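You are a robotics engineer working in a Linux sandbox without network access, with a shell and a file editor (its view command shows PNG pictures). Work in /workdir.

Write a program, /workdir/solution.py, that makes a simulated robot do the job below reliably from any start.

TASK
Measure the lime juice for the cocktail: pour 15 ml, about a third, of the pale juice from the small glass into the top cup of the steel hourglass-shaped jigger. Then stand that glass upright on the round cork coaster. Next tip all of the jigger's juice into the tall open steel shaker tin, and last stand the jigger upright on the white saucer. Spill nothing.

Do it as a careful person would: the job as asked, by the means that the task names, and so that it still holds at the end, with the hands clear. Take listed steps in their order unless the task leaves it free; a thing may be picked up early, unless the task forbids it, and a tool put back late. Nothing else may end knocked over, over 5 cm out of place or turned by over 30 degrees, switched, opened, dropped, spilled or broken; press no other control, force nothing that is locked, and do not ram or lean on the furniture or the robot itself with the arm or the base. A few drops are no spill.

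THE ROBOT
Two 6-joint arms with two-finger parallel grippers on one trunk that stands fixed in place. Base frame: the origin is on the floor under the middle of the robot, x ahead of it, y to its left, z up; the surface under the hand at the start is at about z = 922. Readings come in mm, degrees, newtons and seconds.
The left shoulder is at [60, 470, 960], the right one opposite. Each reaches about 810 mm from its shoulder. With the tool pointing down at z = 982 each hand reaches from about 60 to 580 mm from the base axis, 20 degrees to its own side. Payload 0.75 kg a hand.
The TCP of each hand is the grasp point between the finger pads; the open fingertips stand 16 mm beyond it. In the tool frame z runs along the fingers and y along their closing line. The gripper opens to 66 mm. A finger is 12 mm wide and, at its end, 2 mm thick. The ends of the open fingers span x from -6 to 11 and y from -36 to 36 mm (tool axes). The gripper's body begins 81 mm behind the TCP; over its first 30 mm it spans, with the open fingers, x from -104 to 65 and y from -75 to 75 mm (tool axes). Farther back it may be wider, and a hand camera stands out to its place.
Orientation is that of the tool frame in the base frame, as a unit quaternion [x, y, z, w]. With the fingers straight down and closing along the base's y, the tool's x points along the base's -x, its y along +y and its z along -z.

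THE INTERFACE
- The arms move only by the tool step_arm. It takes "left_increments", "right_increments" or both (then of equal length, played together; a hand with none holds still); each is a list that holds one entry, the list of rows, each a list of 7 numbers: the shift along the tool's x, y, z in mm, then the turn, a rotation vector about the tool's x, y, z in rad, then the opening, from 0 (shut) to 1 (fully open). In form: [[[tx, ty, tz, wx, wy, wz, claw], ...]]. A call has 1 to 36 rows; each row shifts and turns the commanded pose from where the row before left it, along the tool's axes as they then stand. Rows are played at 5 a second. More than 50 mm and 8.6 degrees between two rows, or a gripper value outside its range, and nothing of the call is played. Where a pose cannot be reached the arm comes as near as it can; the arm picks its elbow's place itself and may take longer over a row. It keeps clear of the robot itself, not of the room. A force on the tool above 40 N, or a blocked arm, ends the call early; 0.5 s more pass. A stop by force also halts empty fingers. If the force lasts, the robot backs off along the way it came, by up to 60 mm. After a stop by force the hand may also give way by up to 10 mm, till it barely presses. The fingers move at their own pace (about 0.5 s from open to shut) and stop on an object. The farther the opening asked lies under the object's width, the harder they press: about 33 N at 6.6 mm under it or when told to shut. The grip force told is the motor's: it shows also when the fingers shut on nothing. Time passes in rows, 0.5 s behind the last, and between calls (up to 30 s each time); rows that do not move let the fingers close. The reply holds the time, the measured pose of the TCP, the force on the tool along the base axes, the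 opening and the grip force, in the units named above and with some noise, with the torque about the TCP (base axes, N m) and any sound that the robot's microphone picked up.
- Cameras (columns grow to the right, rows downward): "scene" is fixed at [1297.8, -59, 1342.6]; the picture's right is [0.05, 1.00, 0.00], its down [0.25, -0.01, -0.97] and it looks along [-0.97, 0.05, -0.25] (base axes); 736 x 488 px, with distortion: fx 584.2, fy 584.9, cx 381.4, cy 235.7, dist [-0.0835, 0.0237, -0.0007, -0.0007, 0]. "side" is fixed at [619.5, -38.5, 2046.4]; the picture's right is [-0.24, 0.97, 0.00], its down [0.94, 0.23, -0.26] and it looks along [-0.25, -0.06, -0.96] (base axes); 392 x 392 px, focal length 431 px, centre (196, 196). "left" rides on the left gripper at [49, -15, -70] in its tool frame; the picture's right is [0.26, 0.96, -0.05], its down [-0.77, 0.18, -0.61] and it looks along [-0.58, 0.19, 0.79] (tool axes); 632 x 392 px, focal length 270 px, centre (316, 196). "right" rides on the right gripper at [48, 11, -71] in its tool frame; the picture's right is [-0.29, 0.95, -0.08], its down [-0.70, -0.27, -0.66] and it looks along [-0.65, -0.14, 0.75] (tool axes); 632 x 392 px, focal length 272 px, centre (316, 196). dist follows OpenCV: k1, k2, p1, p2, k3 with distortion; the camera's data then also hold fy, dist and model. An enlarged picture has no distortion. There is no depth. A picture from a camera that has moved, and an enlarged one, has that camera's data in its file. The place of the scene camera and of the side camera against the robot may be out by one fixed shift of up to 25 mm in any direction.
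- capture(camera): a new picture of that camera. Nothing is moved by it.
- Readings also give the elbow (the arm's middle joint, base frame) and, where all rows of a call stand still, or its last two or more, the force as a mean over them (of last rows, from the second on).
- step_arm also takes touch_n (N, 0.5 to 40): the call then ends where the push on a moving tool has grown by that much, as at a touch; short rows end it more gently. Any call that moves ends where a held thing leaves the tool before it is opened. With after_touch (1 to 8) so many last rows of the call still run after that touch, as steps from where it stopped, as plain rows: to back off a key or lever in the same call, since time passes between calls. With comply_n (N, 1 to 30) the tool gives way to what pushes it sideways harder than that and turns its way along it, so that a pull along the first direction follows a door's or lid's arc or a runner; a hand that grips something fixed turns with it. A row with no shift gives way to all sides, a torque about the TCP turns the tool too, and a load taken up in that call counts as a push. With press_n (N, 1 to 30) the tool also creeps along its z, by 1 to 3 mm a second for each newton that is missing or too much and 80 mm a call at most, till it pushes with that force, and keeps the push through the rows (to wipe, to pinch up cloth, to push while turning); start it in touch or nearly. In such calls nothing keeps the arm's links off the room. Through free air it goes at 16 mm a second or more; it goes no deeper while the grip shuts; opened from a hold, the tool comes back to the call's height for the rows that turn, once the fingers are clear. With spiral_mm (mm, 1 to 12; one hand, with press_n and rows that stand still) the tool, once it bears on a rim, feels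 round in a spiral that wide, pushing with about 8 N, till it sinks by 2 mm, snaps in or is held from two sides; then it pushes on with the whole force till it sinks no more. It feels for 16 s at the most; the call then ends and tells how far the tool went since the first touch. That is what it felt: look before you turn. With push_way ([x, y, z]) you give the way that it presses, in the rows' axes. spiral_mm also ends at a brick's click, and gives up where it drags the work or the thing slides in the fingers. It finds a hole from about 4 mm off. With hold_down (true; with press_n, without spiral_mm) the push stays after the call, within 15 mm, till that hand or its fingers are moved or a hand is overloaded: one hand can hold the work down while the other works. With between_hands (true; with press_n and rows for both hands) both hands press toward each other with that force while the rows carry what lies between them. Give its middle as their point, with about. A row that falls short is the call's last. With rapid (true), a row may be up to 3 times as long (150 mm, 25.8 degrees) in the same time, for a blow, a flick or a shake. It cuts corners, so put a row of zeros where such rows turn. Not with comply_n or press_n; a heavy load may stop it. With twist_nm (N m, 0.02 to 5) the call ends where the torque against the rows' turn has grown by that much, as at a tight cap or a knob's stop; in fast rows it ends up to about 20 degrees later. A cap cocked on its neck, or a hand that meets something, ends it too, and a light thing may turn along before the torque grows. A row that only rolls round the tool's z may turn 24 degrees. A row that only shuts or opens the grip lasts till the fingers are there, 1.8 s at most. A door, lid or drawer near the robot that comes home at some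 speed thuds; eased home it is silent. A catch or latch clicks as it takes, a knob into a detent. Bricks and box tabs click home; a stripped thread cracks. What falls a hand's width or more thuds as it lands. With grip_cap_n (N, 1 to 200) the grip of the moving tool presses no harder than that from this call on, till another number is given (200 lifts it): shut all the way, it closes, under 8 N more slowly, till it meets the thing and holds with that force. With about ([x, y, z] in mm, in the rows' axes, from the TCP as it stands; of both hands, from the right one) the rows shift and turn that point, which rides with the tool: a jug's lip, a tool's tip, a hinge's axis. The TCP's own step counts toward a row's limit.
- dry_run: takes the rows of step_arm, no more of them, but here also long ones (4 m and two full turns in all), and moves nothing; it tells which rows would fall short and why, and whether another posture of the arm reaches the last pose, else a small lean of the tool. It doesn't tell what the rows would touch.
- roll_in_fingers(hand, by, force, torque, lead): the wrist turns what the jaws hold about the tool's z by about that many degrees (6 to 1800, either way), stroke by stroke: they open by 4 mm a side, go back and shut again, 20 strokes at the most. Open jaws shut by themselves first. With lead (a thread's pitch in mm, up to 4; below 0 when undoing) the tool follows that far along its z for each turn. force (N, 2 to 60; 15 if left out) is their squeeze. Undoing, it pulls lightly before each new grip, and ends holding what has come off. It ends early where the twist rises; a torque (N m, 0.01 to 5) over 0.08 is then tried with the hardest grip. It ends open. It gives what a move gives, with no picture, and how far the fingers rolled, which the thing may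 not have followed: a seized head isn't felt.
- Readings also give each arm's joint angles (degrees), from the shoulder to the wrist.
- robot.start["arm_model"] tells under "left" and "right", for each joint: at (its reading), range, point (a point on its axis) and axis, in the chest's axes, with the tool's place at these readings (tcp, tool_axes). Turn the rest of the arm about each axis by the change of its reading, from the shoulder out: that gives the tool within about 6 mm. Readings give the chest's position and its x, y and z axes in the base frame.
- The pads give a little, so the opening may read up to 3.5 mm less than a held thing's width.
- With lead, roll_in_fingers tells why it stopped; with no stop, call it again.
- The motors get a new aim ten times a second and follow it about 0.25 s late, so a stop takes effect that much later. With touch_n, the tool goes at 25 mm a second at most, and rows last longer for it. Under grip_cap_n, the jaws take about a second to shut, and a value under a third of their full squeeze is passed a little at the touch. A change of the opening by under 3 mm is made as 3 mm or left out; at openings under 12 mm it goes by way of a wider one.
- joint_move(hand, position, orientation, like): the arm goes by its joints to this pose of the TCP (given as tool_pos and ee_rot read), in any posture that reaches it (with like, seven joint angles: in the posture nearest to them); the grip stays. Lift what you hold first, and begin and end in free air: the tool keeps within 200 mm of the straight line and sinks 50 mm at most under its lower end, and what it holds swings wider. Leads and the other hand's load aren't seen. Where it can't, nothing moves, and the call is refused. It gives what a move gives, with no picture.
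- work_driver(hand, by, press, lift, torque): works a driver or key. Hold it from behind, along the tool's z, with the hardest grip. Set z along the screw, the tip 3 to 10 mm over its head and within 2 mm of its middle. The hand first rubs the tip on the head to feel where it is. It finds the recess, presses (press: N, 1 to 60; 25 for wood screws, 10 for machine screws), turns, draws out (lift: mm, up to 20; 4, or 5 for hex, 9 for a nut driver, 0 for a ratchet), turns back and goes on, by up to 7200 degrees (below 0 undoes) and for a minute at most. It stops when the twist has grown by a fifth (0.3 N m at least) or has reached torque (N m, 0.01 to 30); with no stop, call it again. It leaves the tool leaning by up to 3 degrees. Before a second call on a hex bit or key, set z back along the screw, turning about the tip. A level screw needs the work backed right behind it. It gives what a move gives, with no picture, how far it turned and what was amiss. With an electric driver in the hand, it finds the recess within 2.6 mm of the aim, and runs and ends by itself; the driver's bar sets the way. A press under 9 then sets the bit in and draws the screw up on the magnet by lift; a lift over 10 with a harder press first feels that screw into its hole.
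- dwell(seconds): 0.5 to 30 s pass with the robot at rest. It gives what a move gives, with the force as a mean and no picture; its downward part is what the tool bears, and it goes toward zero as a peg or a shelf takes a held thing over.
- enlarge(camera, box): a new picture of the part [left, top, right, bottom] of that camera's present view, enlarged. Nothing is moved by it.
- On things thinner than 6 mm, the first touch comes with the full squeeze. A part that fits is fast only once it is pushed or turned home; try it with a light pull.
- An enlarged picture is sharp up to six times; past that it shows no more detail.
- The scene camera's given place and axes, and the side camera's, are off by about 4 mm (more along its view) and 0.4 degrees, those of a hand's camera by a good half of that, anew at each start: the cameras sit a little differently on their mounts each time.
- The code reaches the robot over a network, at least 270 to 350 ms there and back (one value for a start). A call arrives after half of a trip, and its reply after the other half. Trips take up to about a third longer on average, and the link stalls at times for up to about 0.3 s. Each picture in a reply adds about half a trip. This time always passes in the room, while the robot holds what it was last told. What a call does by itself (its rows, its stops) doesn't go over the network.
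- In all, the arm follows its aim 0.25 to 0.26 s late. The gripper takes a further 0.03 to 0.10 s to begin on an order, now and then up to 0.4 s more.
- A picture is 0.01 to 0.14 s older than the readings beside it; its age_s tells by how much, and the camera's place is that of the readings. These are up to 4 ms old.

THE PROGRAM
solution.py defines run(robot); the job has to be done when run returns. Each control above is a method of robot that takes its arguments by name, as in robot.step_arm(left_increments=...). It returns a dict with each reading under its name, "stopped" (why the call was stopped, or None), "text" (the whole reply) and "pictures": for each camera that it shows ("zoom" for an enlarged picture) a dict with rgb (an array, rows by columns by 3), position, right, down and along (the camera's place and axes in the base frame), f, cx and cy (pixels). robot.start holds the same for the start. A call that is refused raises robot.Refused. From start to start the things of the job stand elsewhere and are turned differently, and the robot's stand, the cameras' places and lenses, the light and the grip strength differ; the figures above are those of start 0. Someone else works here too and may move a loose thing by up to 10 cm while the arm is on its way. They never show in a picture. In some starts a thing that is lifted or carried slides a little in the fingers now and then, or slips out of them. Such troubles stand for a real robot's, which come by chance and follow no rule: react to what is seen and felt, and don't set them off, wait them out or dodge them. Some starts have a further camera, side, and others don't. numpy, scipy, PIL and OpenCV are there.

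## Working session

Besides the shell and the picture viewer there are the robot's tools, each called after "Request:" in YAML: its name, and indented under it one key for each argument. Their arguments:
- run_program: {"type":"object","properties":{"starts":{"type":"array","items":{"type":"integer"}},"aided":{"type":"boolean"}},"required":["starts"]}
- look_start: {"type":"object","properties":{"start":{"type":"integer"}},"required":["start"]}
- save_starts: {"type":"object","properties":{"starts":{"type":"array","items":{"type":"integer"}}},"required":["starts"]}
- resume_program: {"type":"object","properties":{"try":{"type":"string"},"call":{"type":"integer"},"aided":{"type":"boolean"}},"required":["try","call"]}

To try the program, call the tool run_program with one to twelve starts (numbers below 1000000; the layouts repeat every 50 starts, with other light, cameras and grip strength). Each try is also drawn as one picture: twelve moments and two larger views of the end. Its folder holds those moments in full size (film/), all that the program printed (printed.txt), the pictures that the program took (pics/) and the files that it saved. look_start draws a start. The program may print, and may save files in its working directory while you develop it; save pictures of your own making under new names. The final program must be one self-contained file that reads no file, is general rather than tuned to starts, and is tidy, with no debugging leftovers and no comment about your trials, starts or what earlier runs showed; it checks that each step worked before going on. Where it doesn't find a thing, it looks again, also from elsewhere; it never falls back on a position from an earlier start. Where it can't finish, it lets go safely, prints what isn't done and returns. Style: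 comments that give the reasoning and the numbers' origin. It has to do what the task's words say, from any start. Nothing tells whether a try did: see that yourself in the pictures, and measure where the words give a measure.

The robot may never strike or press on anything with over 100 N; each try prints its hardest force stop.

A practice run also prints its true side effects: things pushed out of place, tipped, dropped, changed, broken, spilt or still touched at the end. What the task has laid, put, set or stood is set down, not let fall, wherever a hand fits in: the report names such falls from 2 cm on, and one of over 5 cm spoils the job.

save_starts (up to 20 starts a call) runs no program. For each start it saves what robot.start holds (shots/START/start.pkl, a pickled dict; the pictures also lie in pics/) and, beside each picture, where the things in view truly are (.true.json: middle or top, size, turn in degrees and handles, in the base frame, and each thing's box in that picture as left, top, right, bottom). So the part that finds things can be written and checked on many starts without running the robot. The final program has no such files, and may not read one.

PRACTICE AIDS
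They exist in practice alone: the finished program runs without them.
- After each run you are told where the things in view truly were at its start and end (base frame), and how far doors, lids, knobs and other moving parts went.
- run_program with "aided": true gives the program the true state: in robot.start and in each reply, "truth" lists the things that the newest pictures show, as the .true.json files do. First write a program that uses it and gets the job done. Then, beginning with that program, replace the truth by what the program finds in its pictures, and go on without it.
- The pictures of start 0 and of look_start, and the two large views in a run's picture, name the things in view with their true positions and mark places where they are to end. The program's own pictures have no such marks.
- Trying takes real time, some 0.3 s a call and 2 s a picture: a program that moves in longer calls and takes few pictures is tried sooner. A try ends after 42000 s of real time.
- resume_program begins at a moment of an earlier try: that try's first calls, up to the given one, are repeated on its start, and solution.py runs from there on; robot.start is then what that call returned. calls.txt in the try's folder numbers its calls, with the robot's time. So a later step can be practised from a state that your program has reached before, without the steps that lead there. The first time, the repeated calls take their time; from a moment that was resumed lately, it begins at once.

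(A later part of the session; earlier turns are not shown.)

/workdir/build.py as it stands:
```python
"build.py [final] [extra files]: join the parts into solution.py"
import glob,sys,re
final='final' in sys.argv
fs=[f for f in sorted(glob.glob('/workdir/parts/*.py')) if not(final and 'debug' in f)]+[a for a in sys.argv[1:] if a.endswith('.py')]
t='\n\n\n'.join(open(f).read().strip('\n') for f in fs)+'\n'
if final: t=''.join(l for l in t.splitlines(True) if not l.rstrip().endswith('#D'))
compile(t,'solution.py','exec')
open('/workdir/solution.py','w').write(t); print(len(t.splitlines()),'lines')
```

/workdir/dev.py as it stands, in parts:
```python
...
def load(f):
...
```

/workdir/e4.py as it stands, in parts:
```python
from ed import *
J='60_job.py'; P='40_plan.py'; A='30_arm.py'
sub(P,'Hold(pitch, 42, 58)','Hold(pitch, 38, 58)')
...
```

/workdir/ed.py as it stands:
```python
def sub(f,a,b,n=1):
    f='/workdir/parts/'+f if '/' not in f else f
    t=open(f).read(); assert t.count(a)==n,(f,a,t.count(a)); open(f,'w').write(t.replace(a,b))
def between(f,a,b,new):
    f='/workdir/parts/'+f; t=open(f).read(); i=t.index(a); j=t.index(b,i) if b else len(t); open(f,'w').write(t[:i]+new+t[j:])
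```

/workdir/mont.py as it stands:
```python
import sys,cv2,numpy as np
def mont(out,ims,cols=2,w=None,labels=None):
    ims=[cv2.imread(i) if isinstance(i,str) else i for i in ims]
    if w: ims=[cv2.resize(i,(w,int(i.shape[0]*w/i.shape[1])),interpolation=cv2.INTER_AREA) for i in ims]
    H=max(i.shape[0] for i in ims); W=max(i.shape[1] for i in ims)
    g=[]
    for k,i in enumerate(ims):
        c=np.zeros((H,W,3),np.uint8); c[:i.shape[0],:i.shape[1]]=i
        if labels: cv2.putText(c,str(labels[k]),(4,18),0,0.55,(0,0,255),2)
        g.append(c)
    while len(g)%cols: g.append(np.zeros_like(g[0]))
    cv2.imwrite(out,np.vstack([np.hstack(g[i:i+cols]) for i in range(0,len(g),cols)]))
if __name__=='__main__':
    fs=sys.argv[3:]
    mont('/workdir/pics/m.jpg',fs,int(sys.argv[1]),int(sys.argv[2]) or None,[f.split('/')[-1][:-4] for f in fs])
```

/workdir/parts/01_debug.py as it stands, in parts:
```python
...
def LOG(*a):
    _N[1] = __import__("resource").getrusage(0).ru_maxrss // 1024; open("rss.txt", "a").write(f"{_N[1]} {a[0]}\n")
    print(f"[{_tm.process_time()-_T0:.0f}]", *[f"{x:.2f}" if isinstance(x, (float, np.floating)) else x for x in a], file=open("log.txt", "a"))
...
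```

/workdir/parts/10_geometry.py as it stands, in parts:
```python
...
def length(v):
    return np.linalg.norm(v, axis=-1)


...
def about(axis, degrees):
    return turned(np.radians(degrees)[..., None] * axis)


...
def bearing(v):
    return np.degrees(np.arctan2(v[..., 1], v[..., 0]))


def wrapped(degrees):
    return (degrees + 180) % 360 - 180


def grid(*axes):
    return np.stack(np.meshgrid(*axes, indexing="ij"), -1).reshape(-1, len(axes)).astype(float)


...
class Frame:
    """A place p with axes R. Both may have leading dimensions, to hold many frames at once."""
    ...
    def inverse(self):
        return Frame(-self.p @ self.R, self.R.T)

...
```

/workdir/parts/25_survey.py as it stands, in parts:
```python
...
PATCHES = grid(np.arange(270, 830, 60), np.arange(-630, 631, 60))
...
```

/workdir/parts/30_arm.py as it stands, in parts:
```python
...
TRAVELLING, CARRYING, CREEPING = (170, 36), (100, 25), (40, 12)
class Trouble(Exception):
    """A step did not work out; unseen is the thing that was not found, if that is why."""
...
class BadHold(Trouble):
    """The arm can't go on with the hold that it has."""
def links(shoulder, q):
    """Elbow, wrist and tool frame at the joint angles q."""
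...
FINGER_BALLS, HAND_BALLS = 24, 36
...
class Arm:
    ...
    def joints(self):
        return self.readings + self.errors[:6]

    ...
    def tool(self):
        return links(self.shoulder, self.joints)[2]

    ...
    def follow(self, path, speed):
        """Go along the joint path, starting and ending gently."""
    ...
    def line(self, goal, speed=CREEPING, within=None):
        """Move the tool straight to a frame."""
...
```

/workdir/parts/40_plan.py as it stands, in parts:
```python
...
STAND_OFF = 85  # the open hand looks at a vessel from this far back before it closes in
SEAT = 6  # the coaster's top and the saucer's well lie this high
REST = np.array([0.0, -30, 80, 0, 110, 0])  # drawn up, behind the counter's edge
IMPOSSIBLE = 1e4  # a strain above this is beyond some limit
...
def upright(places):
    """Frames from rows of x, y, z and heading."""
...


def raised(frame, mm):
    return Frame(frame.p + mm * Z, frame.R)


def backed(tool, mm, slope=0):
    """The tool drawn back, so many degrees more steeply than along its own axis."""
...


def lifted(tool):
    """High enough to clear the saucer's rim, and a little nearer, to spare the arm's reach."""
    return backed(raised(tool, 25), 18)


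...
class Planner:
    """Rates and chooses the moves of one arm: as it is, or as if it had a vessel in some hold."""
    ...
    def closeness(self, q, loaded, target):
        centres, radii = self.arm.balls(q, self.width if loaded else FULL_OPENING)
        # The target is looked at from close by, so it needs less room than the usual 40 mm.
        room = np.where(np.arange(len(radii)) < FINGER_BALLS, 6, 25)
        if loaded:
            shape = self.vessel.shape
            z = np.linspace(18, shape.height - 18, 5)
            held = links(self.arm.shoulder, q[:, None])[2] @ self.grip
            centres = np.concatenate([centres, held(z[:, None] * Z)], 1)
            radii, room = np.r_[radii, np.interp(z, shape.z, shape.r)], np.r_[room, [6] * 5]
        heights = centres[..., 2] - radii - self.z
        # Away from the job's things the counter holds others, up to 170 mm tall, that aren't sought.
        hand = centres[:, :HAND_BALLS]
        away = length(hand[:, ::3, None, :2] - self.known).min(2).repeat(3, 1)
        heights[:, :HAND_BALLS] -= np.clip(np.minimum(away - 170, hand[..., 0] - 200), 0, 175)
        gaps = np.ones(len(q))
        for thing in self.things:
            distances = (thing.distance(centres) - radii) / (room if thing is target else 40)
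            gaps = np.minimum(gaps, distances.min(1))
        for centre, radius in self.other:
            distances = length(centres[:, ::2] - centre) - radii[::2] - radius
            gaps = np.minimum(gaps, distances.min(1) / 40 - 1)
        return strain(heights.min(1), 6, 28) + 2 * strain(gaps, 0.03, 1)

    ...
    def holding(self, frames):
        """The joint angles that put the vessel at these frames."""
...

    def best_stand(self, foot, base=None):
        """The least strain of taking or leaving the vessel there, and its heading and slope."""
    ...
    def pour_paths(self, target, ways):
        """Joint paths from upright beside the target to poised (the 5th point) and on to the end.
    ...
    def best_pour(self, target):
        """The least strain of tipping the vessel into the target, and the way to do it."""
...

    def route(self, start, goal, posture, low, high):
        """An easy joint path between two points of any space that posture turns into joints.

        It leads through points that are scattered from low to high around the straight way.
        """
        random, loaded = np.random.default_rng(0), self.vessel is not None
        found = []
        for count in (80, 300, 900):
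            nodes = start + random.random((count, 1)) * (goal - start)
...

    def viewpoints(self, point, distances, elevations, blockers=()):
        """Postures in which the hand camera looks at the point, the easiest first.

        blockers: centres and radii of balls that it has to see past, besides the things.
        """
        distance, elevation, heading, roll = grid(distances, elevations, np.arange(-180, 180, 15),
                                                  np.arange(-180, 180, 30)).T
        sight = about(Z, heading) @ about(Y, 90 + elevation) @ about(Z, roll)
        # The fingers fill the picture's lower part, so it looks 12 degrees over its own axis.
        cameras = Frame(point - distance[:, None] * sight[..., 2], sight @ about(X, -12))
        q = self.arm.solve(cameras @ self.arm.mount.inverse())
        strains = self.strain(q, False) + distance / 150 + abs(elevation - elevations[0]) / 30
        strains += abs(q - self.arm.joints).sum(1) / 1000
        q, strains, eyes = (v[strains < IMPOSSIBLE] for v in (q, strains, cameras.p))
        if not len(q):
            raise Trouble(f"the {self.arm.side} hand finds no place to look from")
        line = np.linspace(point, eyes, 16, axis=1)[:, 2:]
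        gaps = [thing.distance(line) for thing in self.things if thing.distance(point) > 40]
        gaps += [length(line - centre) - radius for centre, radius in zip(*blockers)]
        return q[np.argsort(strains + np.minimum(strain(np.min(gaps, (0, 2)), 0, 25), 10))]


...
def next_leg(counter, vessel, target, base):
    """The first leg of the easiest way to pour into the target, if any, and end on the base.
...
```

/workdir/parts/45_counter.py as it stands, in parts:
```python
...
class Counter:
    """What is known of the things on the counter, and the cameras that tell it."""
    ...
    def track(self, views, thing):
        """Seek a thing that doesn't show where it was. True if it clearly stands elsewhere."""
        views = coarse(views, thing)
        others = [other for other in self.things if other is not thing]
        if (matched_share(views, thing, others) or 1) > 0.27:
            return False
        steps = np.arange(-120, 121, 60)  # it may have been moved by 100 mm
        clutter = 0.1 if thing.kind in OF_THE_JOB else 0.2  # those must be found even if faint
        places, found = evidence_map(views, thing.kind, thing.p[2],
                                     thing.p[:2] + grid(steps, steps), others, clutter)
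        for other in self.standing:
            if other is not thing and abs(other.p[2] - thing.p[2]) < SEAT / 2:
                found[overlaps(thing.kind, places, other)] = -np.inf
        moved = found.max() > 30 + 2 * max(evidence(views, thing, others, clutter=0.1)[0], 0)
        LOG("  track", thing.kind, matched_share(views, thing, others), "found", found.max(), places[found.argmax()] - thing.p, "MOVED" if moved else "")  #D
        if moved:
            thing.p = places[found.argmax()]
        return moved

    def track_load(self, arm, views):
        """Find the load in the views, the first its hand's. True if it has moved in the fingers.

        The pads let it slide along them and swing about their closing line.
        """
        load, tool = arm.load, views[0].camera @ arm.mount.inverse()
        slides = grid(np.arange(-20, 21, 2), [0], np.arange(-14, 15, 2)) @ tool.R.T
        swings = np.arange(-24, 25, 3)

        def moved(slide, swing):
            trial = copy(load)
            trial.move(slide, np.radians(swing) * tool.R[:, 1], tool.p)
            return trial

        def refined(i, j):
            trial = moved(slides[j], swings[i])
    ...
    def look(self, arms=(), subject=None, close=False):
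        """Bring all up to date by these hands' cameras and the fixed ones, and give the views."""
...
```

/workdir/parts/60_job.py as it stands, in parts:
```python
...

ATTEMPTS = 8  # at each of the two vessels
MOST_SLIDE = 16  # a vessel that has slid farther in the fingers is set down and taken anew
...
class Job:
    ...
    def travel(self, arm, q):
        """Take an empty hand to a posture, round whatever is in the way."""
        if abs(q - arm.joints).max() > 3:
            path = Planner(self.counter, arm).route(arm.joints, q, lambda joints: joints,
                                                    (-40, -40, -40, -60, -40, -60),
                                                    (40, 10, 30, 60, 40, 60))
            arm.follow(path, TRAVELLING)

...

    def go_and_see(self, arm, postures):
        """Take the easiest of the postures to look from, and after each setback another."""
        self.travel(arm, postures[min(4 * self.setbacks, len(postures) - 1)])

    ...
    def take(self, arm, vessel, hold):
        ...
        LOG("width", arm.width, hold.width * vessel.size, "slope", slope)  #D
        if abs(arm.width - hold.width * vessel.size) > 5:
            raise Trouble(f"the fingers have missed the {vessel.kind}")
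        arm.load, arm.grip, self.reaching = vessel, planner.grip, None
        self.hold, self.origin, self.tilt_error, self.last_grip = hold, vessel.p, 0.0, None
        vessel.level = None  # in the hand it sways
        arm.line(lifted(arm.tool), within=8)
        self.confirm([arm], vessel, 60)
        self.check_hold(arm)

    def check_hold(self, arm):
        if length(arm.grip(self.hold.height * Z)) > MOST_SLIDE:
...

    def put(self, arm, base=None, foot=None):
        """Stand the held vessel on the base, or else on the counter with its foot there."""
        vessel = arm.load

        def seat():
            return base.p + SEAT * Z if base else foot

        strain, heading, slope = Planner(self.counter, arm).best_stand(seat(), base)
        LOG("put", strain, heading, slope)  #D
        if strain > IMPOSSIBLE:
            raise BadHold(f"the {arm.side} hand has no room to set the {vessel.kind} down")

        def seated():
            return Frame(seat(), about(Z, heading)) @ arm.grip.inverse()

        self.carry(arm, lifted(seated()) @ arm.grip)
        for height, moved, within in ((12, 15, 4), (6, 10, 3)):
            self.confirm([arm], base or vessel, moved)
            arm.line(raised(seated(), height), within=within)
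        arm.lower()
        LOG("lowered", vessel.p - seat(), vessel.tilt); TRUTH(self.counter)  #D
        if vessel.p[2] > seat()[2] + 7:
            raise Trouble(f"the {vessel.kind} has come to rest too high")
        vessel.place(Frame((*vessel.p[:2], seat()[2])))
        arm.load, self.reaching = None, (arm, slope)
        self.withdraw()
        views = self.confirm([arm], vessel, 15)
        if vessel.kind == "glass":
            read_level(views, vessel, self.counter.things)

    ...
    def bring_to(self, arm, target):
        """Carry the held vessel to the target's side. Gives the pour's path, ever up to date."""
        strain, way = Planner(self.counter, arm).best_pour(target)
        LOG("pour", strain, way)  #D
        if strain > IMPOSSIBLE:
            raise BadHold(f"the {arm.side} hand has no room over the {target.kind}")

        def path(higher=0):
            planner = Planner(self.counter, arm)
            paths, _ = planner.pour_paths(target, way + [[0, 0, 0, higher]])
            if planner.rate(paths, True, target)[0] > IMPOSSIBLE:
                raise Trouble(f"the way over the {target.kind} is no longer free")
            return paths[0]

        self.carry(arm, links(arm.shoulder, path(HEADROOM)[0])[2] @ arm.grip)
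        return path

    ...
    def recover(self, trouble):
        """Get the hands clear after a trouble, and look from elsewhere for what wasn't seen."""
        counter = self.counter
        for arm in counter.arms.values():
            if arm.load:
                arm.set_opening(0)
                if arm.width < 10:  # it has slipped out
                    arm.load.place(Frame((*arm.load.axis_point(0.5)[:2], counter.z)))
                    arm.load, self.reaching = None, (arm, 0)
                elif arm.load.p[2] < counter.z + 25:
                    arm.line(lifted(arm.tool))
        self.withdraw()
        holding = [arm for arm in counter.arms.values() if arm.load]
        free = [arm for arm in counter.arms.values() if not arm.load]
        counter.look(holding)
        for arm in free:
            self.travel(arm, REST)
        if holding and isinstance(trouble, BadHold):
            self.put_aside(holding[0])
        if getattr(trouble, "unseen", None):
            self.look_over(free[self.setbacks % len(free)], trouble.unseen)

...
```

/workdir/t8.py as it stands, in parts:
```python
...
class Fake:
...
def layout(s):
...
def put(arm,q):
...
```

```bash
cd /workdir && python3 - <<'E'
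from ed import *
between('40_plan.py','    def route(self, start, goal, posture, low, high):','    def viewpoints','''    def route(self, start, goal, posture, spread, scatter, risk=None):
        """The legs of an easy joint path between two points of a space that posture turns to joints.

        It leads through points that are strewn around the straight way, by up to the spread, and
        then placed by scatter. risk tells how unwelcome a point is, besides its strain.
        """
''')
between('40_plan.py','    def route(self, start, goal, posture, spread','    def viewpoints','''    def route(self, start, goal, low, high):
        """The legs of an easy joint path: between postures, or between places of the held vessel.

        It leads through points that are scattered from low to high around the straight way.
        """
        random, loaded = np.random.default_rng(0), self.vessel is not None

        def posture(points):
            return self.holding(upright(points)) if loaded else points

        found = []
        for count in (200, 900):
            nodes = start + np.clip(random.uniform(-0.2, 1.2, (count, 1)), 0, 1) * (goal - start)
            nodes += random.uniform(low, high, nodes.shape) * random.random((count, 1)) ** 0.7
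            if loaded:
                nodes[::2, 2] = self.z + LOW
            nodes = np.vstack([start, goal, nodes[self.strain(posture(nodes), loaded) < 6]])
            spans = length((nodes[:, None] - nodes) / np.subtract(high, low))
            linked = spans <= np.sort(spans)[:, :12].max(1)
            linked[:2] = True
            a, b = np.nonzero(np.triu(linked | linked.T, 1))
            points = np.linspace(nodes[a], nodes[b], 18, axis=1)
            paths = posture(points)
            strains = (self.strain(paths[:, 1:], loaded).mean(1)
                       + strain(abs(np.diff(paths, axis=1)).max((1, 2)), 50, 25)
                       + (self.risk(points).mean(1) if loaded else 0))
            costs = np.zeros_like(spans)
            costs[a, b] = np.where(strains < IMPOSSIBLE, 0.1 + spans[a, b] * (1 + 3 * strains), 0)
            total, towards = dijkstra(costs, False, 1, True)
            if np.isfinite(total[0]):
                stops = [0]
                while stops[-1] != 1:
                    stops.append(towards[stops[-1]])
                legs = posture(np.linspace(nodes[stops[:-1]], nodes[stops[1:]], 50, axis=1))
                strains = self.strain(np.vstack(legs)[2:], loaded)
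                found.append((strains.max(), legs))
                if loaded: LOG("  via", *(nodes[stops] - (0, 0, self.z, 0)).round())  #D
                if strains.max() < 1 + strains[[0, -1]].max():
                    break
        worst, legs = min(found, key=lambda pair: pair[0], default=(np.inf, None))
        LOG("route", self.arm.side, count, worst)  #D
        if worst > IMPOSSIBLE:
            raise BadHold(f"the {self.arm.side} arm has no free way")
        return legs

    def risk(self, places):
        """The harm if the vessel slipped there: none while it is low and surely over the counter."""
        return (np.clip((places[..., 2] - self.z - LOW) / 20, 0, 1)
                + np.clip((self.known[:, 0].min() - places[..., 0]) / 30, 0, 1))

''')
sub('40_plan.py','''SEAT = 6  #''','''LOW = 22  # a vessel that slips from this height lands upright, still between the fingers
SEAT = 6  #''')
sub('40_plan.py','''        room = np.where(np.arange(len(radii)) < FINGER_BALLS, 6, 25)
        if loaded:''','''        room = np.where(np.arange(len(radii)) < FINGER_BALLS, 6, 25)
        heights = centres[..., 2] - radii - self.z
        if loaded:''')
sub('40_plan.py','''        heights = centres[..., 2] - radii - self.z
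        # Away''','''        # Away''')
between('60_job.py','            path = Planner(self.counter, arm).route(arm.joints, q','    def go_and_see','''            legs = Planner(self.counter, arm).route(
                arm.joints, q, (-40, -40, -40, -60, -40, -60), (40, 10, 30, 60, 40, 60))
            arm.follow(np.vstack(legs), TRAVELLING)

    def carry(self, arm, frame):
        """Take the held vessel to a frame, upright all the way, and look at it at each corner."""
        grip, heading = arm.grip, bearing(arm.load.R[:, 0])
        goal = np.r_[frame.p, heading + wrapped(bearing(frame.R[:, 0]) - heading)]
        first, *legs = Planner(self.counter, arm).route(
            np.r_[arm.load.p, heading], goal, (-150, -150, 0, -50), (150, 150, 250, 50))
        arm.follow(first, CARRYING)
        for leg in legs:
            self.counter.look([arm])
            if length(arm.grip.p - grip.p) > 10:
                raise Trouble(f"the {arm.load.kind} has moved in the fingers")
            arm.follow(leg, CARRYING)

''')
sub('60_job.py','''        strain, way = Planner(self.counter, arm).best_pour(target)
''','''        self.check_hold(arm)
        strain, way = Planner(self.counter, arm).best_pour(target)
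''')
sub('60_job.py','ATTEMPTS = 8 ','ATTEMPTS = 10 ')
sub('60_job.py','''                    arm.load, self.reaching = None, (arm, 0)
''','''                    arm.load, self.reaching = None, (arm, 0)
                    arm.line(raised(arm.tool, 30))  # the fingertips may be in its mouth
''')
E
cat t33.py; cat plan_all.sh; sed -n 1,40p t17.py
```

```text
"t33.py LAYOUTS: what limits the glass's take"
from t8 import *
for s in eval(sys.argv[1]):
    F=layout(s); c=Counter(Fake(s)); c.things=F; c.z=c['glass'].p[2]; g=c['glass']; g.ml=52
    for a in c.arms.values(): put(a,REST)
    print(s,[(t.kind[:4],*t.p[:2].round().astype(int).tolist()) for t in F if length(t.p-g.p)<220])
    for a in c.arms.values():
        print(' ',a.side,end=' ')
        for h in HOLDS['glass']:
            P=Planner(c,a,g,h); r=(P.best_stand(g.p)[0],P.best_pour(c['jigger'])[0],P.best_stand(c['coaster'].p+6*Z,c['coaster'])[0])
            print(h.pitch,'/'.join('%.0f'%x if x<1e3 else '-' for x in r),end=', ')
        print()
python3 t8.py 'range(0,40,2)' > o1 & python3 t8.py 'range(1,40,2)' > o2; wait; cat o1 o2 | sed 's/\[[ 0-9.-]* 9[0-9][0-9]\. *\]//g; s/  */ /g' | awk '$3>5 || /TROUBLE/' | cut -c1-200
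from dev import *
ims=[]
for f in sys.argv[2:]:
    v=load(f); ims.append(np.clip(v.rgb[...,::-1]**.8*3.3,0,255).astype(np.uint8))
mont('pics/m.jpg',ims,int(sys.argv[1]),900)
```

```bash
cd /workdir && cat t8.py; cat > t39.py <<'E'
"t39.py LAYOUTS: carrying routes"
from t8 import *
import dev
for s in eval(sys.argv[1]):
    dev.LOG=lambda *a:None
    F=layout(s); c=Counter(Fake(s)); c.things=F; c.z=c['glass'].p[2]; c['glass'].ml=52
    for a in c.arms.values(): put(a,REST)
    for v,t,b in ((c['glass'],c['jigger'],c['coaster']),(c['jigger'],c['tin'],c['saucer'])):
        leg=next_leg(c,v,t,b); a=leg.arm; P=Planner(c,a,v,leg.hold)
        if leg.pours:
            def at(foot,base=None):
                _,h,_=P.best_stand(foot,base); return lifted(Frame(foot,about(Z,h))@P.grip.inverse())@P.grip
            way=P.best_pour(t)[1]; mid=links(a.shoulder,P.pour_paths(t,way+[[0,0,0,13]])[0][0][0])[2]@P.grip
            fs=[at(v.p),mid,at(b.p+6*Z,b) if leg.foot is None else at(leg.foot)]
            for f,g in zip(fs,fs[1:]):
                h=bearing(f.R[:,0]); t0=time.process_time()
                legs=P.route(np.r_[f.p,h],np.r_[g.p,h+wrapped(bearing(g.R[:,0])-h)],(-150,-150,0,-50),(150,150,250,50))
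                pts=(links(a.shoulder,np.vstack(legs))[2]@P.grip).p; d=length(np.diff(pts,axis=0))
                print(s,v.kind[0],'%.1fs'%(time.process_time()-t0),'worst %.1f'%P.strain(np.vstack(legs),True).max(),'len %d risky %d'%(d.sum(),d@np.minimum(P.risk(pts[1:]),1)),*[tuple(p.tolist()) for p in (np.vstack([pts[::50],pts[-1]])-c.z*Z).round().astype(int)])
        v.p=b.p+6*Z
E
python3 t39.py 'range(0,4)' > o1 & python3 t39.py 'range(4,8)' > o2; wait; cat o1 o2
```

```text
from dev import *
import dev
def LOG(*a): print('   ',*[f"{x:.1f}" if isinstance(x, (float, np.floating)) else tuple(x) if isinstance(x,tuple) else x for x in a[1:]],end='')
dev.LOG=LOG
class Fake:
    def __init__(s,k): s.start=pickle.load(open(f'shots/{k}/start.pkl','rb'))
def layout(s):
    T=truth(s)
    if not T: return None
    F=[Thing(k,p) for k,p in pickle.load(open(f'shots/{s}/found.pkl','rb'))]
    for t in T:
        if t.kind!='martini glass':
            F=[f for f in F if f.kind!=t.kind]+[t]
    return F
def put(arm,q):
    t=arm.stated_tool(q); arm.reply=dict(arm.reply,**{arm.side+'_tool_pos':t.p,arm.side+'_ee_rot':Rotation.from_matrix(t.R).as_quat()})
if __name__=='__main__':
  for s in eval(sys.argv[1]):
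    F=layout(s)
    if not F: continue
    c=Counter(Fake(s)); c.things=F; c.z=c["glass"].p[2]; c["glass"].ml=52
    for a in c.arms.values(): put(a,REST)
    for v,t,b in (('glass','jigger','coaster'),('jigger','tin','saucer')):
        t0=time.time(); target=c[t]; print(s,end='')
        try:
            for _ in range(4):
                leg=next_leg(c,c[v],target,c[b])
                if leg.pours: print('',Planner(c,leg.arm,c[v],leg.hold).best_pour(target)[1],end=''); target=None
                c[v].p=c[b].p+6*Z if leg.foot is None else leg.foot
                if leg.foot is None and target is None: break
        except Trouble as e: print(' TROUBLE',e,end=''); c[v].p=c[b].p+6*Z
        print(f' {time.time()-t0:.0f}s',flush=True)
4 g 0.6s worst 0.8 len 285 risky 211 (347, -162, 35) (347, -40, 22) (362, 2, 22) (378, -10, 138)
4 g 0.5s worst 1.1 len 132 risky 132 (378, -10, 138) (411, 74, 41)
4 j 0.5s worst 0.7 len 306 risky 306 (404, -87, 33) (453, -171, 150) (496, -235, 196) (513, -297, 187)
4 j 0.2s worst 2.6 len 364 risky 363 (513, -297, 187) (508, -274, 190) (490, -177, 207) (476, -150, 136) (582, -74, 39)
5 g 0.8s worst 0.2 len 263 risky 228 (289, -217, 35) (303, -187, 22) (433, -41, 138)
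5 g 0.6s worst 1.1 len 148 risky 148 (433, -41, 138) (430, -41, 135) (324, -69, 41)
5 j 0.5s worst 0.6 len 392 risky 391 (472, -106, 37) (512, -229, 194) (510, -318, 225) (462, -373, 165)
5 j 0.3s worst 1.7 len 293 risky 293 (462, -373, 165) (592, -301, 159) (633, -225, 43)Traceback (most recent call last):
  File "/workdir/t39.py", line 6, in <module>
    F=layout(s); c=Counter(Fake(s)); c.things=F; c.z=c['glass'].p[2]; c['glass'].ml=52
                                                     ~^^^^^^^^^
  File "/workdir/parts/45_counter.py", line 31, in __getitem__
    return next(thing for thing in self.things if thing.kind == kind)
                                   ^^^^^^^^^^^
TypeError: 'NoneType' object is not iterable
Traceback (most recent call last):
  File "/workdir/t39.py", line 6, in <module>
    F=layout(s); c=Counter(Fake(s)); c.things=F; c.z=c['glass'].p[2]; c['glass'].ml=52
                                                     ~^^^^^^^^^
  File "/workdir/parts/45_counter.py", line 31, in __getitem__
    return next(thing for thing in self.things if thing.kind == kind)
                                   ^^^^^^^^^^^
TypeError: 'NoneType' object is not iterable
```

```bash
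cd /workdir && python3 - <<'E'
from ed import *
sub('40_plan.py','''            if loaded:
                nodes[::2, 2] = self.z + LOW
''','''            if loaded:  # half of them lie low, two of those right under the ends
                nodes[:2], nodes[:count // 2, 2] = (start, goal), self.z + LOW
''')
sub('40_plan.py','''    return backed(raised(tool, 25), 18)''','''    return Frame((*backed(tool, 18).p[..., :2].T, tool.p[..., 2] + LOW), tool.R)''')
sub('40_plan.py','''    return Frame((*backed(tool, 18).p[..., :2].T, tool.p[..., 2] + LOW), tool.R)''','''    return Frame(tool.p + LOW * Z - (18, 18, 0) * tool.R[..., 2], tool.R)''')
sub('40_plan.py','LOW = 22','LOW = 24')
sub('40_plan.py','(self.risk(points).mean(1) if loaded else 0)','(2 * self.risk(points).mean(1) if loaded else 0)')
E
python3 t39.py 'range(4,12)' > o1 & python3 t39.py 'range(12,20)' > o2; wait; cat o1 o2
```

```text
4 g 4.0s worst 1.7 len 288 risky 145 (347, -162, 24) (360, 9, 24) (378, -10, 138)
4 g 0.5s worst 3.9 len 141 risky 133 (378, -10, 138) (379, -6, 135) (411, 74, 30)
4 j 3.4s worst 0.4 len 320 risky 316 (404, -87, 24) (471, -212, 199) (513, -297, 187)
4 j 0.2s worst 6.2 len 381 risky 372 (513, -297, 187) (478, -173, 213) (476, -150, 131) (582, -74, 30)
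5 g 0.8s worst 0.5 len 267 risky 175 (289, -217, 24) (346, -158, 24) (433, -41, 138)
5 g 0.7s worst 3.9 len 156 risky 148 (433, -41, 138) (430, -41, 135) (323, -68, 30)
5 j 2.9s worst 0.5 len 440 risky 428 (472, -106, 24) (362, -217, 172) (381, -280, 219) (414, -349, 206) (462, -373, 165)
5 j 0.3s worst 5.9 len 279 risky 272 (462, -373, 165) (576, -319, 130) (597, -293, 108) (633, -225, 30)
12 g 0.3s worst 2.9 len 393 risky 374 (376, -91, 24) (339, -137, 24) (369, -105, 162) (461, -47, 178) (455, 20, 136)
12 g 0.4s worst 3.9 len 150 risky 144 (455, 20, 136) (467, 56, 119) (449, 115, 30)
12 j 3.9s worst 0.9 len 368 risky 363 (364, -16, 24) (448, -262, 188) (477, -316, 187)
12 j 0.3s worst 5.9 len 379 risky 373 (477, -316, 187) (518, -199, 221) (537, -130, 196) (554, -79, 30)
13 g 0.6s worst 0.4 len 129 risky 124 (337, -55, 24) (389, -79, 140)
13 g 0.5s worst 3.5 len 247 risky 238 (389, -79, 140) (382, -61, 149) (384, 22, 124) (443, 106, 30)
13 j 3.2s worst 0.2 len 305 risky 295 (434, -29, 24) (390, -174, 24) (457, -220, 155)
13 j 0.5s worst 0.5 len 288 risky 277 (457, -220, 155) (395, -151, 24) (434, -29, 24)
14 g 0.5s worst 0.2 len 327 risky 317 (340, -129, 24) (343, -93, 150) (344, -45, 178) (329, 26, 178) (281, 50, 136)
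14 g 0.5s worst 4.1 len 143 risky 136 (281, 50, 136) (304, 76, 103) (354, 113, 30)
14 j 0.6s worst 0.8 len 347 risky 224 (318, -20, 24) (416, -74, 24) (600, -115, 165)
14 j 0.4s worst 6.7 len 168 risky 160 (600, -115, 165) (598, -112, 161) (517, -58, 30)
15 g 0.3s worst 0.8 len 300 risky 295 (312, -133, 24) (335, -132, 78) (372, -117, 127) (423, -69, 179) (435, 13, 138)
15 g 0.4s worst 3.9 len 213 risky 205 (435, 13, 138) (417, 49, 163) (337, 110, 30)
15 j 0.7s worst 0.7 len 334 risky 153 (341, -16, 24) (434, -162, 24) (492, -238, 155)
15 j 0.3s worst 7.4 len 393 risky 265 (492, -238, 155) (461, -166, 24) (474, -121, 24) (489, -84, 24) (573, -41, 70) (602, -36, 30)
16 g 0.4s worst 0.3 len 320 risky 314 (327, -125, 24) (349, -123, 78) (386, -109, 127) (437, -44, 179) (449, 48, 138)
16 g 0.6s worst 3.5 len 247 risky 245 (449, 48, 138) (394, 152, 141) (326, 152, 30)
16 j 0.7s worst 0.2 len 257 risky 131 (362, 4, 24) (464, -53, 24) (515, -50, 155)
16 j 0.4s worst 5.9 len 143 risky 137 (515, -50, 155) (526, -27, 116) (552, 10, 30)Traceback (most recent call last):
  File "/workdir/t39.py", line 6, in <module>
    F=layout(s); c=Counter(Fake(s)); c.things=F; c.z=c['glass'].p[2]; c['glass'].ml=52
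                                                     ~^^^^^^^^^
  File "/workdir/parts/45_counter.py", line 31, in __getitem__
    return next(thing for thing in self.things if thing.kind == kind)
                                   ^^^^^^^^^^^
TypeError: 'NoneType' object is not iterable
Traceback (most recent call last):
  File "/workdir/t39.py", line 6, in <module>
    F=layout(s); c=Counter(Fake(s)); c.things=F; c.z=c['glass'].p[2]; c['glass'].ml=52
                                                     ~^^^^^^^^^
  File "/workdir/parts/45_counter.py", line 31, in __getitem__
    return next(thing for thing in self.things if thing.kind == kind)
                                   ^^^^^^^^^^^
TypeError: 'NoneType' object is not iterable
```

```bash
cd /workdir && python3 - <<'E'
from ed import *
sub('60_job.py','self.carry(arm, lifted(seated()) @ arm.grip)','self.carry(arm, raised(lifted(seated()), 10) @ arm.grip)')
sub('45_counter.py','''        slides = grid(np.arange(-20, 21, 2), [0], np.arange(-14, 15, 2)) @ tool.R.T
''','''        slides = grid(np.arange(-20, 37, 2), [0], np.arange(-14, 37, 2)) @ tool.R.T
        slides = slides[(length(slides) < 22) | (length(slides[:, :2]) < 10) & (slides[:, 2] < 0)]
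''')
sub('45_counter.py','''        The pads let it slide along them and swing about their closing line.
''','''        The pads let it slide along them, farthest downward, and swing about their closing line.
''')
sub('45_counter.py','''        for other in self.standing:
            if other is not thing and abs''','''        found[places[:, 0] < PATCHES[0, 0] - 30] = -np.inf  # off the counter
        for other in self.standing:
            if other is not thing and abs''')
E
python3 build.py
```

```text
1863 lines
```

Request:
run_program:
  starts: [51,71,72,73,75,76]

```text
start 51: the program ran to its end; ended at 792 s after 440 calls; force stops 0; side effects: none; picture: runs/042_start51/film.png
truly, at the start (base frame, mm): lime juice glass middle [297.0, -160.0, 960.0], turned -1.0 degrees; jigger middle [389.0, -32.0, 985.0], turned -35.0 degrees; coaster top [337.0, 118.0, 929.0], turned -27.0 degrees; shaker tin middle [493.0, -209.0, 1007.0], turned 14.0 degrees; salt saucer top [589.0, -28.0, 930.0], turned 14.0 degrees; garnish board middle [352.0, 450.0, 947.0], turned 94.0 degrees; egg middle [402.0, 437.0, 959.0], turned -41.0 degrees; mezcal bottle middle [475.0, -376.0, 1099.0], turned -122.0 degrees; orange liqueur bottle middle [355.0, -313.0, 1033.0], turned 112.0 degrees; bottle pourer middle [475.0, -376.0, 1296.0], turned -122.0 degrees; terracotta dish middle [473.0, 402.0, 959.0], turned 92.0 degrees; lime wheel middle [463.0, 564.0, 942.0], turned 117.0 degrees; lime middle [366.0, 674.0, 947.0], turned 120.0 degrees; cutting board middle [519.0, 472.0, 932.0], turned 93.0 degrees; martini glass middle [455.0, 238.0, 1006.0], turned 123.0 degrees; lime wheel middle [521.0, 566.0, 942.0], turned 92.0 degrees
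truly, at the end (base frame, mm): lime juice glass middle [336.0, 119.0, 965.0], turned 13.0 degrees; jigger middle [593.0, -31.0, 991.0], turned -53.0 degrees; coaster top [338.0, 119.0, 929.0], turned -27.0 degrees; shaker tin middle [493.0, -209.0, 1007.0], turned 14.0 degrees; salt saucer top [589.0, -27.0, 930.0], turned 14.0 degrees; bottle pourer middle [475.0, -376.0, 1296.0], turned -122.0 degrees; garnish board middle [352.0, 450.0, 947.0], turned 94.0 degrees; orange liqueur bottle middle [355.0, -313.0, 1033.0], turned 112.0 degrees; mezcal bottle middle [475.0, -376.0, 1099.0], turned -122.0 degrees; egg middle [402.0, 437.0, 959.0], turned -41.0 degrees; terracotta dish middle [473.0, 402.0, 959.0], turned 92.0 degrees; lime middle [366.0, 674.0, 947.0], turned 120.0 degrees; lime wheel middle [463.0, 564.0, 942.0], turned 117.0 degrees; martini glass middle [455.0, 238.0, 1006.0], turned 123.0 degrees; ice cube middle [383.0, -783.0, 1013.0], turned 139.0 degrees; cutting board middle [519.0, 472.0, 932.0], turned 93.0 degrees
Trying again: the glass has slid in the fingers.
Trying again: the glass has slid in the fingers.
Trying again: the glass has slid in the fingers.
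Trying again: the glass has slid in the fingers.
Trying again: the way over the jigger is no longer free.
Done, with 14.5 ml.

start 71: the program ran to its end; ended at 566 s after 311 calls; force stops 0; side effects: none; picture: runs/042_start71/film.png
truly, at the start (base frame, mm): lime juice glass middle [323.0, -65.0, 955.0], turned 89.0 degrees; jigger middle [442.0, -75.0, 980.0], turned -153.0 degrees; coaster top [337.0, 128.0, 925.0], turned 18.0 degrees; shaker tin middle [480.0, -171.0, 1002.0], turned -13.0 degrees; salt saucer top [614.0, 3.0, 925.0], turned -110.0 degrees; egg middle [376.0, 485.0, 955.0], turned -50.0 degrees; garnish board middle [326.0, 500.0, 942.0], turned 92.0 degrees; bottle pourer middle [473.0, -352.0, 1292.0], turned 153.0 degrees; mezcal bottle middle [473.0, -352.0, 1094.0], turned 153.0 degrees; terracotta dish middle [445.0, 447.0, 955.0], turned 90.0 degrees; ice cube middle [395.0, -671.0, 1008.0], turned 147.0 degrees; ice cube middle [439.0, -660.0, 1008.0], turned 69.0 degrees; orange liqueur bottle middle [366.0, -240.0, 1028.0], turned 157.0 degrees; martini glass middle [442.0, 268.0, 1002.0], turned 73.0 degrees; lime wheel middle [443.0, 609.0, 937.0], turned 115.0 degrees; ice cube middle [381.0, -714.0, 1008.0], turned -166.0 degrees
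truly, at the end (base frame, mm): lime juice glass middle [339.0, 132.0, 961.0], turned 111.0 degrees; jigger middle [613.0, 4.0, 986.0], turned -123.0 degrees; coaster top [337.0, 128.0, 925.0], turned 18.0 degrees; shaker tin middle [480.0, -171.0, 1002.0], turned -13.0 degrees; salt saucer top [614.0, 3.0, 925.0], turned -110.0 degrees; bottle pourer middle [473.0, -352.0, 1292.0], turned 153.0 degrees; egg middle [376.0, 485.0, 955.0], turned -50.0 degrees; garnish board middle [326.0, 500.0, 942.0], turned 92.0 degrees; mezcal bottle middle [473.0, -352.0, 1094.0], turned 153.0 degrees; ice cube middle [395.0, -671.0, 1008.0], turned 147.0 degrees; terracotta dish middle [445.0, 447.0, 955.0], turned 90.0 degrees; ice cube middle [439.0, -660.0, 1008.0], turned 69.0 degrees; orange liqueur bottle middle [366.0, -240.0, 1028.0], turned 157.0 degrees; ice cube middle [381.0, -714.0, 1008.0], turned -166.0 degrees; martini glass middle [442.0, 268.0, 1002.0], turned 73.0 degrees; ice cube middle [435.0, -662.0, 984.0], turned 94.0 degrees
Trying again: the glass has slid in the fingers.
Done, with 16.4 ml.

start 72: the program ran to its end; ended at 477 s after 255 calls; force stops 0; side effects: none; picture: runs/042_start72/film.png
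truly, at the start (base frame, mm): lime juice glass middle [463.0, -117.0, 964.0], turned 177.0 degrees; jigger middle [443.0, 56.0, 989.0], turned -157.0 degrees; coaster top [405.0, 174.0, 934.0], turned -173.0 degrees; shaker tin middle [568.0, -221.0, 1011.0], turned -89.0 degrees; salt saucer top [579.0, 7.0, 934.0], turned 79.0 degrees; garnish board middle [401.0, 481.0, 951.0], turned 94.0 degrees; egg middle [452.0, 468.0, 964.0], turned -49.0 degrees; orange liqueur bottle middle [388.0, -276.0, 1037.0], turned 74.0 degrees; ice cube middle [388.0, -679.0, 1017.0], turned 150.0 degrees; ice cube middle [431.0, -666.0, 1017.0], turned 73.0 degrees; martini glass middle [487.0, 299.0, 1011.0], turned 21.0 degrees; ice cube middle [377.0, -723.0, 1017.0], turned -163.0 degrees; terracotta dish middle [522.0, 433.0, 964.0], turned 92.0 degrees; bottle cap middle [377.0, 279.0, 940.0], turned 107.0 degrees; ice cube middle [421.0, -710.0, 1017.0], turned 165.0 degrees; ice cube middle [464.0, -697.0, 1017.0], turned 12.0 degrees
truly, at the end (base frame, mm): lime juice glass middle [407.0, 170.0, 970.0], turned -151.0 degrees; jigger middle [578.0, 3.0, 995.0], turned -161.0 degrees; coaster top [406.0, 173.0, 934.0], turned -173.0 degrees; shaker tin middle [568.0, -221.0, 1011.0], turned -89.0 degrees; salt saucer top [579.0, 7.0, 934.0], turned 79.0 degrees; garnish board middle [401.0, 481.0, 951.0], turned 94.0 degrees; ice cube middle [388.0, -679.0, 1017.0], turned 150.0 degrees; egg middle [452.0, 468.0, 964.0], turned -49.0 degrees; orange liqueur bottle middle [388.0, -276.0, 1037.0], turned 74.0 degrees; ice cube middle [431.0, -666.0, 1017.0], turned 73.0 degrees; bottle pourer middle [594.0, -340.0, 1301.0], turned 121.0 degrees; ice cube middle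 [377.0, -723.0, 1017.0], turned -163.0 degrees; ice cube middle [428.0, -668.0, 993.0], turned 98.0 degrees; martini glass middle [487.0, 299.0, 1011.0], turned 21.0 degrees; ice cube middle [421.0, -710.0, 1017.0], turned 165.0 degrees; ice cube middle [380.0, -725.0, 993.0], turned -141.0 degrees
Trying again: the glass has slid in the fingers.
Done, with 16.2 ml.

start 73: the program ran to its end; ended at 387 s after 208 calls; force stops 0; side effects: none; picture: runs/042_start73/film.png
truly, at the start (base frame, mm): lime juice glass middle [313.0, -108.0, 965.0], turned 48.0 degrees; jigger middle [425.0, -93.0, 990.0], turned -36.0 degrees; coaster top [358.0, 109.0, 935.0], turned 122.0 degrees; shaker tin middle [561.0, -136.0, 1012.0], turned -158.0 degrees; salt saucer top [544.0, 4.0, 936.0], turned 78.0 degrees; garnish board middle [328.0, 452.0, 952.0], turned 101.0 degrees; egg middle [380.0, 445.0, 965.0], turned -41.0 degrees; terracotta dish middle [454.0, 419.0, 965.0], turned 99.0 degrees; mezcal bottle middle [513.0, -371.0, 1104.0], turned 145.0 degrees; bottle pourer middle [513.0, -371.0, 1302.0], turned 145.0 degrees; lime wheel middle [426.0, 579.0, 947.0], turned 124.0 degrees; orange liqueur bottle middle [379.0, -233.0, 1038.0], turned 82.0 degrees; cutting board middle [492.0, 494.0, 937.0], turned 100.0 degrees; ice cube middle [358.0, -727.0, 1018.0], turned 119.0 degrees; lime wheel middle [483.0, 588.0, 947.0], turned 99.0 degrees; martini glass middle [466.0, 260.0, 1012.0], turned 23.0 degrees
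truly, at the end (base frame, mm): lime juice glass middle [361.0, 111.0, 971.0], turned 72.0 degrees; jigger middle [545.0, 7.0, 997.0], turned -8.0 degrees; coaster top [359.0, 109.0, 935.0], turned 122.0 degrees; shaker tin middle [561.0, -136.0, 1012.0], turned -158.0 degrees; salt saucer top [544.0, 4.0, 936.0], turned 78.0 degrees; bottle pourer middle [513.0, -371.0, 1302.0], turned 145.0 degrees; garnish board middle [328.0, 452.0, 952.0], turned 101.0 degrees; egg middle [380.0, 445.0, 965.0], turned -41.0 degrees; mezcal bottle middle [513.0, -371.0, 1104.0], turned 145.0 degrees; terracotta dish middle [454.0, 419.0, 965.0], turned 99.0 degrees; ice cube middle [358.0, -727.0, 1018.0], turned 119.0 degrees; lime wheel middle [426.0, 579.0, 947.0], turned 124.0 degrees; orange liqueur bottle middle [379.0, -233.0, 1038.0], turned 82.0 degrees; martini glass middle [466.0, 260.0, 1012.0], turned 23.0 degrees; ice cube middle [404.0, -729.0, 1018.0], turned 72.0 degrees; ice cube middle [335.0, -766.0, 1018.0], turned 169.0 degrees
Trying again: the jigger has moved in the fingers.
Done, with 15.0 ml.

start 75: the program ran to its end; ended at 382 s after 199 calls; force stops 0; side effects: none; picture: runs/042_start75/film.png
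truly, at the start (base frame, mm): lime juice glass middle [386.0, -166.0, 955.0], turned -100.0 degrees; jigger middle [389.0, -54.0, 980.0], turned -46.0 degrees; coaster top [376.0, 90.0, 925.0], turned 46.0 degrees; shaker tin middle [563.0, -197.0, 1002.0], turned -41.0 degrees; salt saucer top [542.0, -36.0, 926.0], turned 102.0 degrees; garnish board middle [358.0, 432.0, 943.0], turned 91.0 degrees; egg middle [407.0, 416.0, 955.0], turned -50.0 degrees; bottle pourer middle [525.0, -382.0, 1292.0], turned -152.0 degrees; orange liqueur bottle middle [375.0, -275.0, 1028.0], turned 119.0 degrees; mezcal bottle middle [525.0, -382.0, 1094.0], turned -152.0 degrees; terracotta dish middle [475.0, 377.0, 955.0], turned 89.0 degrees; lime wheel middle [476.0, 539.0, 937.0], turned 114.0 degrees; lime middle [397.0, 646.0, 943.0], turned 119.0 degrees; bottle cap middle [345.0, 263.0, 931.0], turned 101.0 degrees; cutting board middle [526.0, 444.0, 927.0], turned 90.0 degrees; martini glass middle [470.0, 233.0, 1002.0], turned 94.0 degrees
truly, at the end (base frame, mm): lime juice glass middle [374.0, 93.0, 961.0], turned -55.0 degrees; jigger middle [535.0, -38.0, 987.0], turned -58.0 degrees; coaster top [376.0, 91.0, 925.0], turned 46.0 degrees; shaker tin middle [563.0, -197.0, 1002.0], turned -41.0 degrees; salt saucer top [542.0, -36.0, 926.0], turned 102.0 degrees; bottle pourer middle [525.0, -382.0, 1292.0], turned -152.0 degrees; garnish board middle [358.0, 432.0, 943.0], turned 91.0 degrees; egg middle [407.0, 416.0, 955.0], turned -50.0 degrees; orange liqueur bottle middle [375.0, -275.0, 1028.0], turned 119.0 degrees; mezcal bottle middle [525.0, -382.0, 1094.0], turned -152.0 degrees; lime middle [397.0, 646.0, 943.0], turned 119.0 degrees; terracotta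 dish middle [475.0, 377.0, 955.0], turned 89.0 degrees; lime wheel middle [476.0, 539.0, 937.0], turned 114.0 degrees; bottle cap middle [345.0, 263.0, 931.0], turned 101.0 degrees; martini glass middle [470.0, 233.0, 1002.0], turned 94.0 degrees; lime middle [388.0, 727.0, 943.0], turned -171.0 degrees
Done, with 17.7 ml.

start 76: the program ran to its end; ended at 383 s after 206 calls; force stops 0; side effects: none; picture: runs/042_start76/film.png
truly, at the start (base frame, mm): lime juice glass middle [358.0, -118.0, 959.0], turned -112.0 degrees; jigger middle [433.0, -51.0, 984.0], turned 16.0 degrees; coaster top [381.0, 134.0, 929.0], turned 149.0 degrees; shaker tin middle [553.0, -195.0, 1006.0], turned -100.0 degrees; salt saucer top [577.0, -11.0, 930.0], turned 114.0 degrees; garnish board middle [383.0, 493.0, 946.0], turned 96.0 degrees; egg middle [434.0, 481.0, 959.0], turned -41.0 degrees; mezcal bottle middle [463.0, -328.0, 1098.0], turned -172.0 degrees; bottle pourer middle [463.0, -328.0, 1296.0], turned -172.0 degrees; martini glass middle [477.0, 322.0, 1006.0], turned 71.0 degrees; terracotta dish middle [505.0, 449.0, 959.0], turned 94.0 degrees; lime wheel middle [491.0, 611.0, 941.0], turned 119.0 degrees; orange liqueur bottle middle [418.0, -217.0, 1032.0], turned 119.0 degrees; lime middle [401.0, 704.0, 947.0], turned 121.0 degrees; cutting board middle [550.0, 520.0, 931.0], turned 95.0 degrees; bottle cap middle [420.0, 245.0, 935.0], turned 117.0 degrees
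truly, at the end (base frame, mm): lime juice glass middle [383.0, 135.0, 965.0], turned -32.0 degrees; jigger middle [562.0, -12.0, 991.0], turned 21.0 degrees; coaster top [381.0, 134.0, 929.0], turned 149.0 degrees; shaker tin middle [553.0, -195.0, 1006.0], turned -100.0 degrees; salt saucer top [577.0, -11.0, 930.0], turned 114.0 degrees; bottle pourer middle [463.0, -328.0, 1296.0], turned -172.0 degrees; mezcal bottle middle [463.0, -328.0, 1098.0], turned -172.0 degrees; garnish board middle [383.0, 493.0, 946.0], turned 96.0 degrees; egg middle [434.0, 481.0, 959.0], turned -41.0 degrees; martini glass middle [477.0, 322.0, 1006.0], turned 71.0 degrees; orange liqueur bottle middle [418.0, -217.0, 1032.0], turned 119.0 degrees; terracotta dish middle [505.0, 449.0, 959.0], turned 94.0 degrees; lime middle [401.0, 704.0, 947.0], turned 121.0 degrees; lime wheel middle [491.0, 611.0, 941.0], turned 119.0 degrees; ice cube middle [490.0, -741.0, 1012.0], turned 111.0 degrees; ice cube middle [454.0, -769.0, 1012.0], turned 158.0 degrees
Trying again: the jigger is not where it was.
Done, with 14.9 ml.
```

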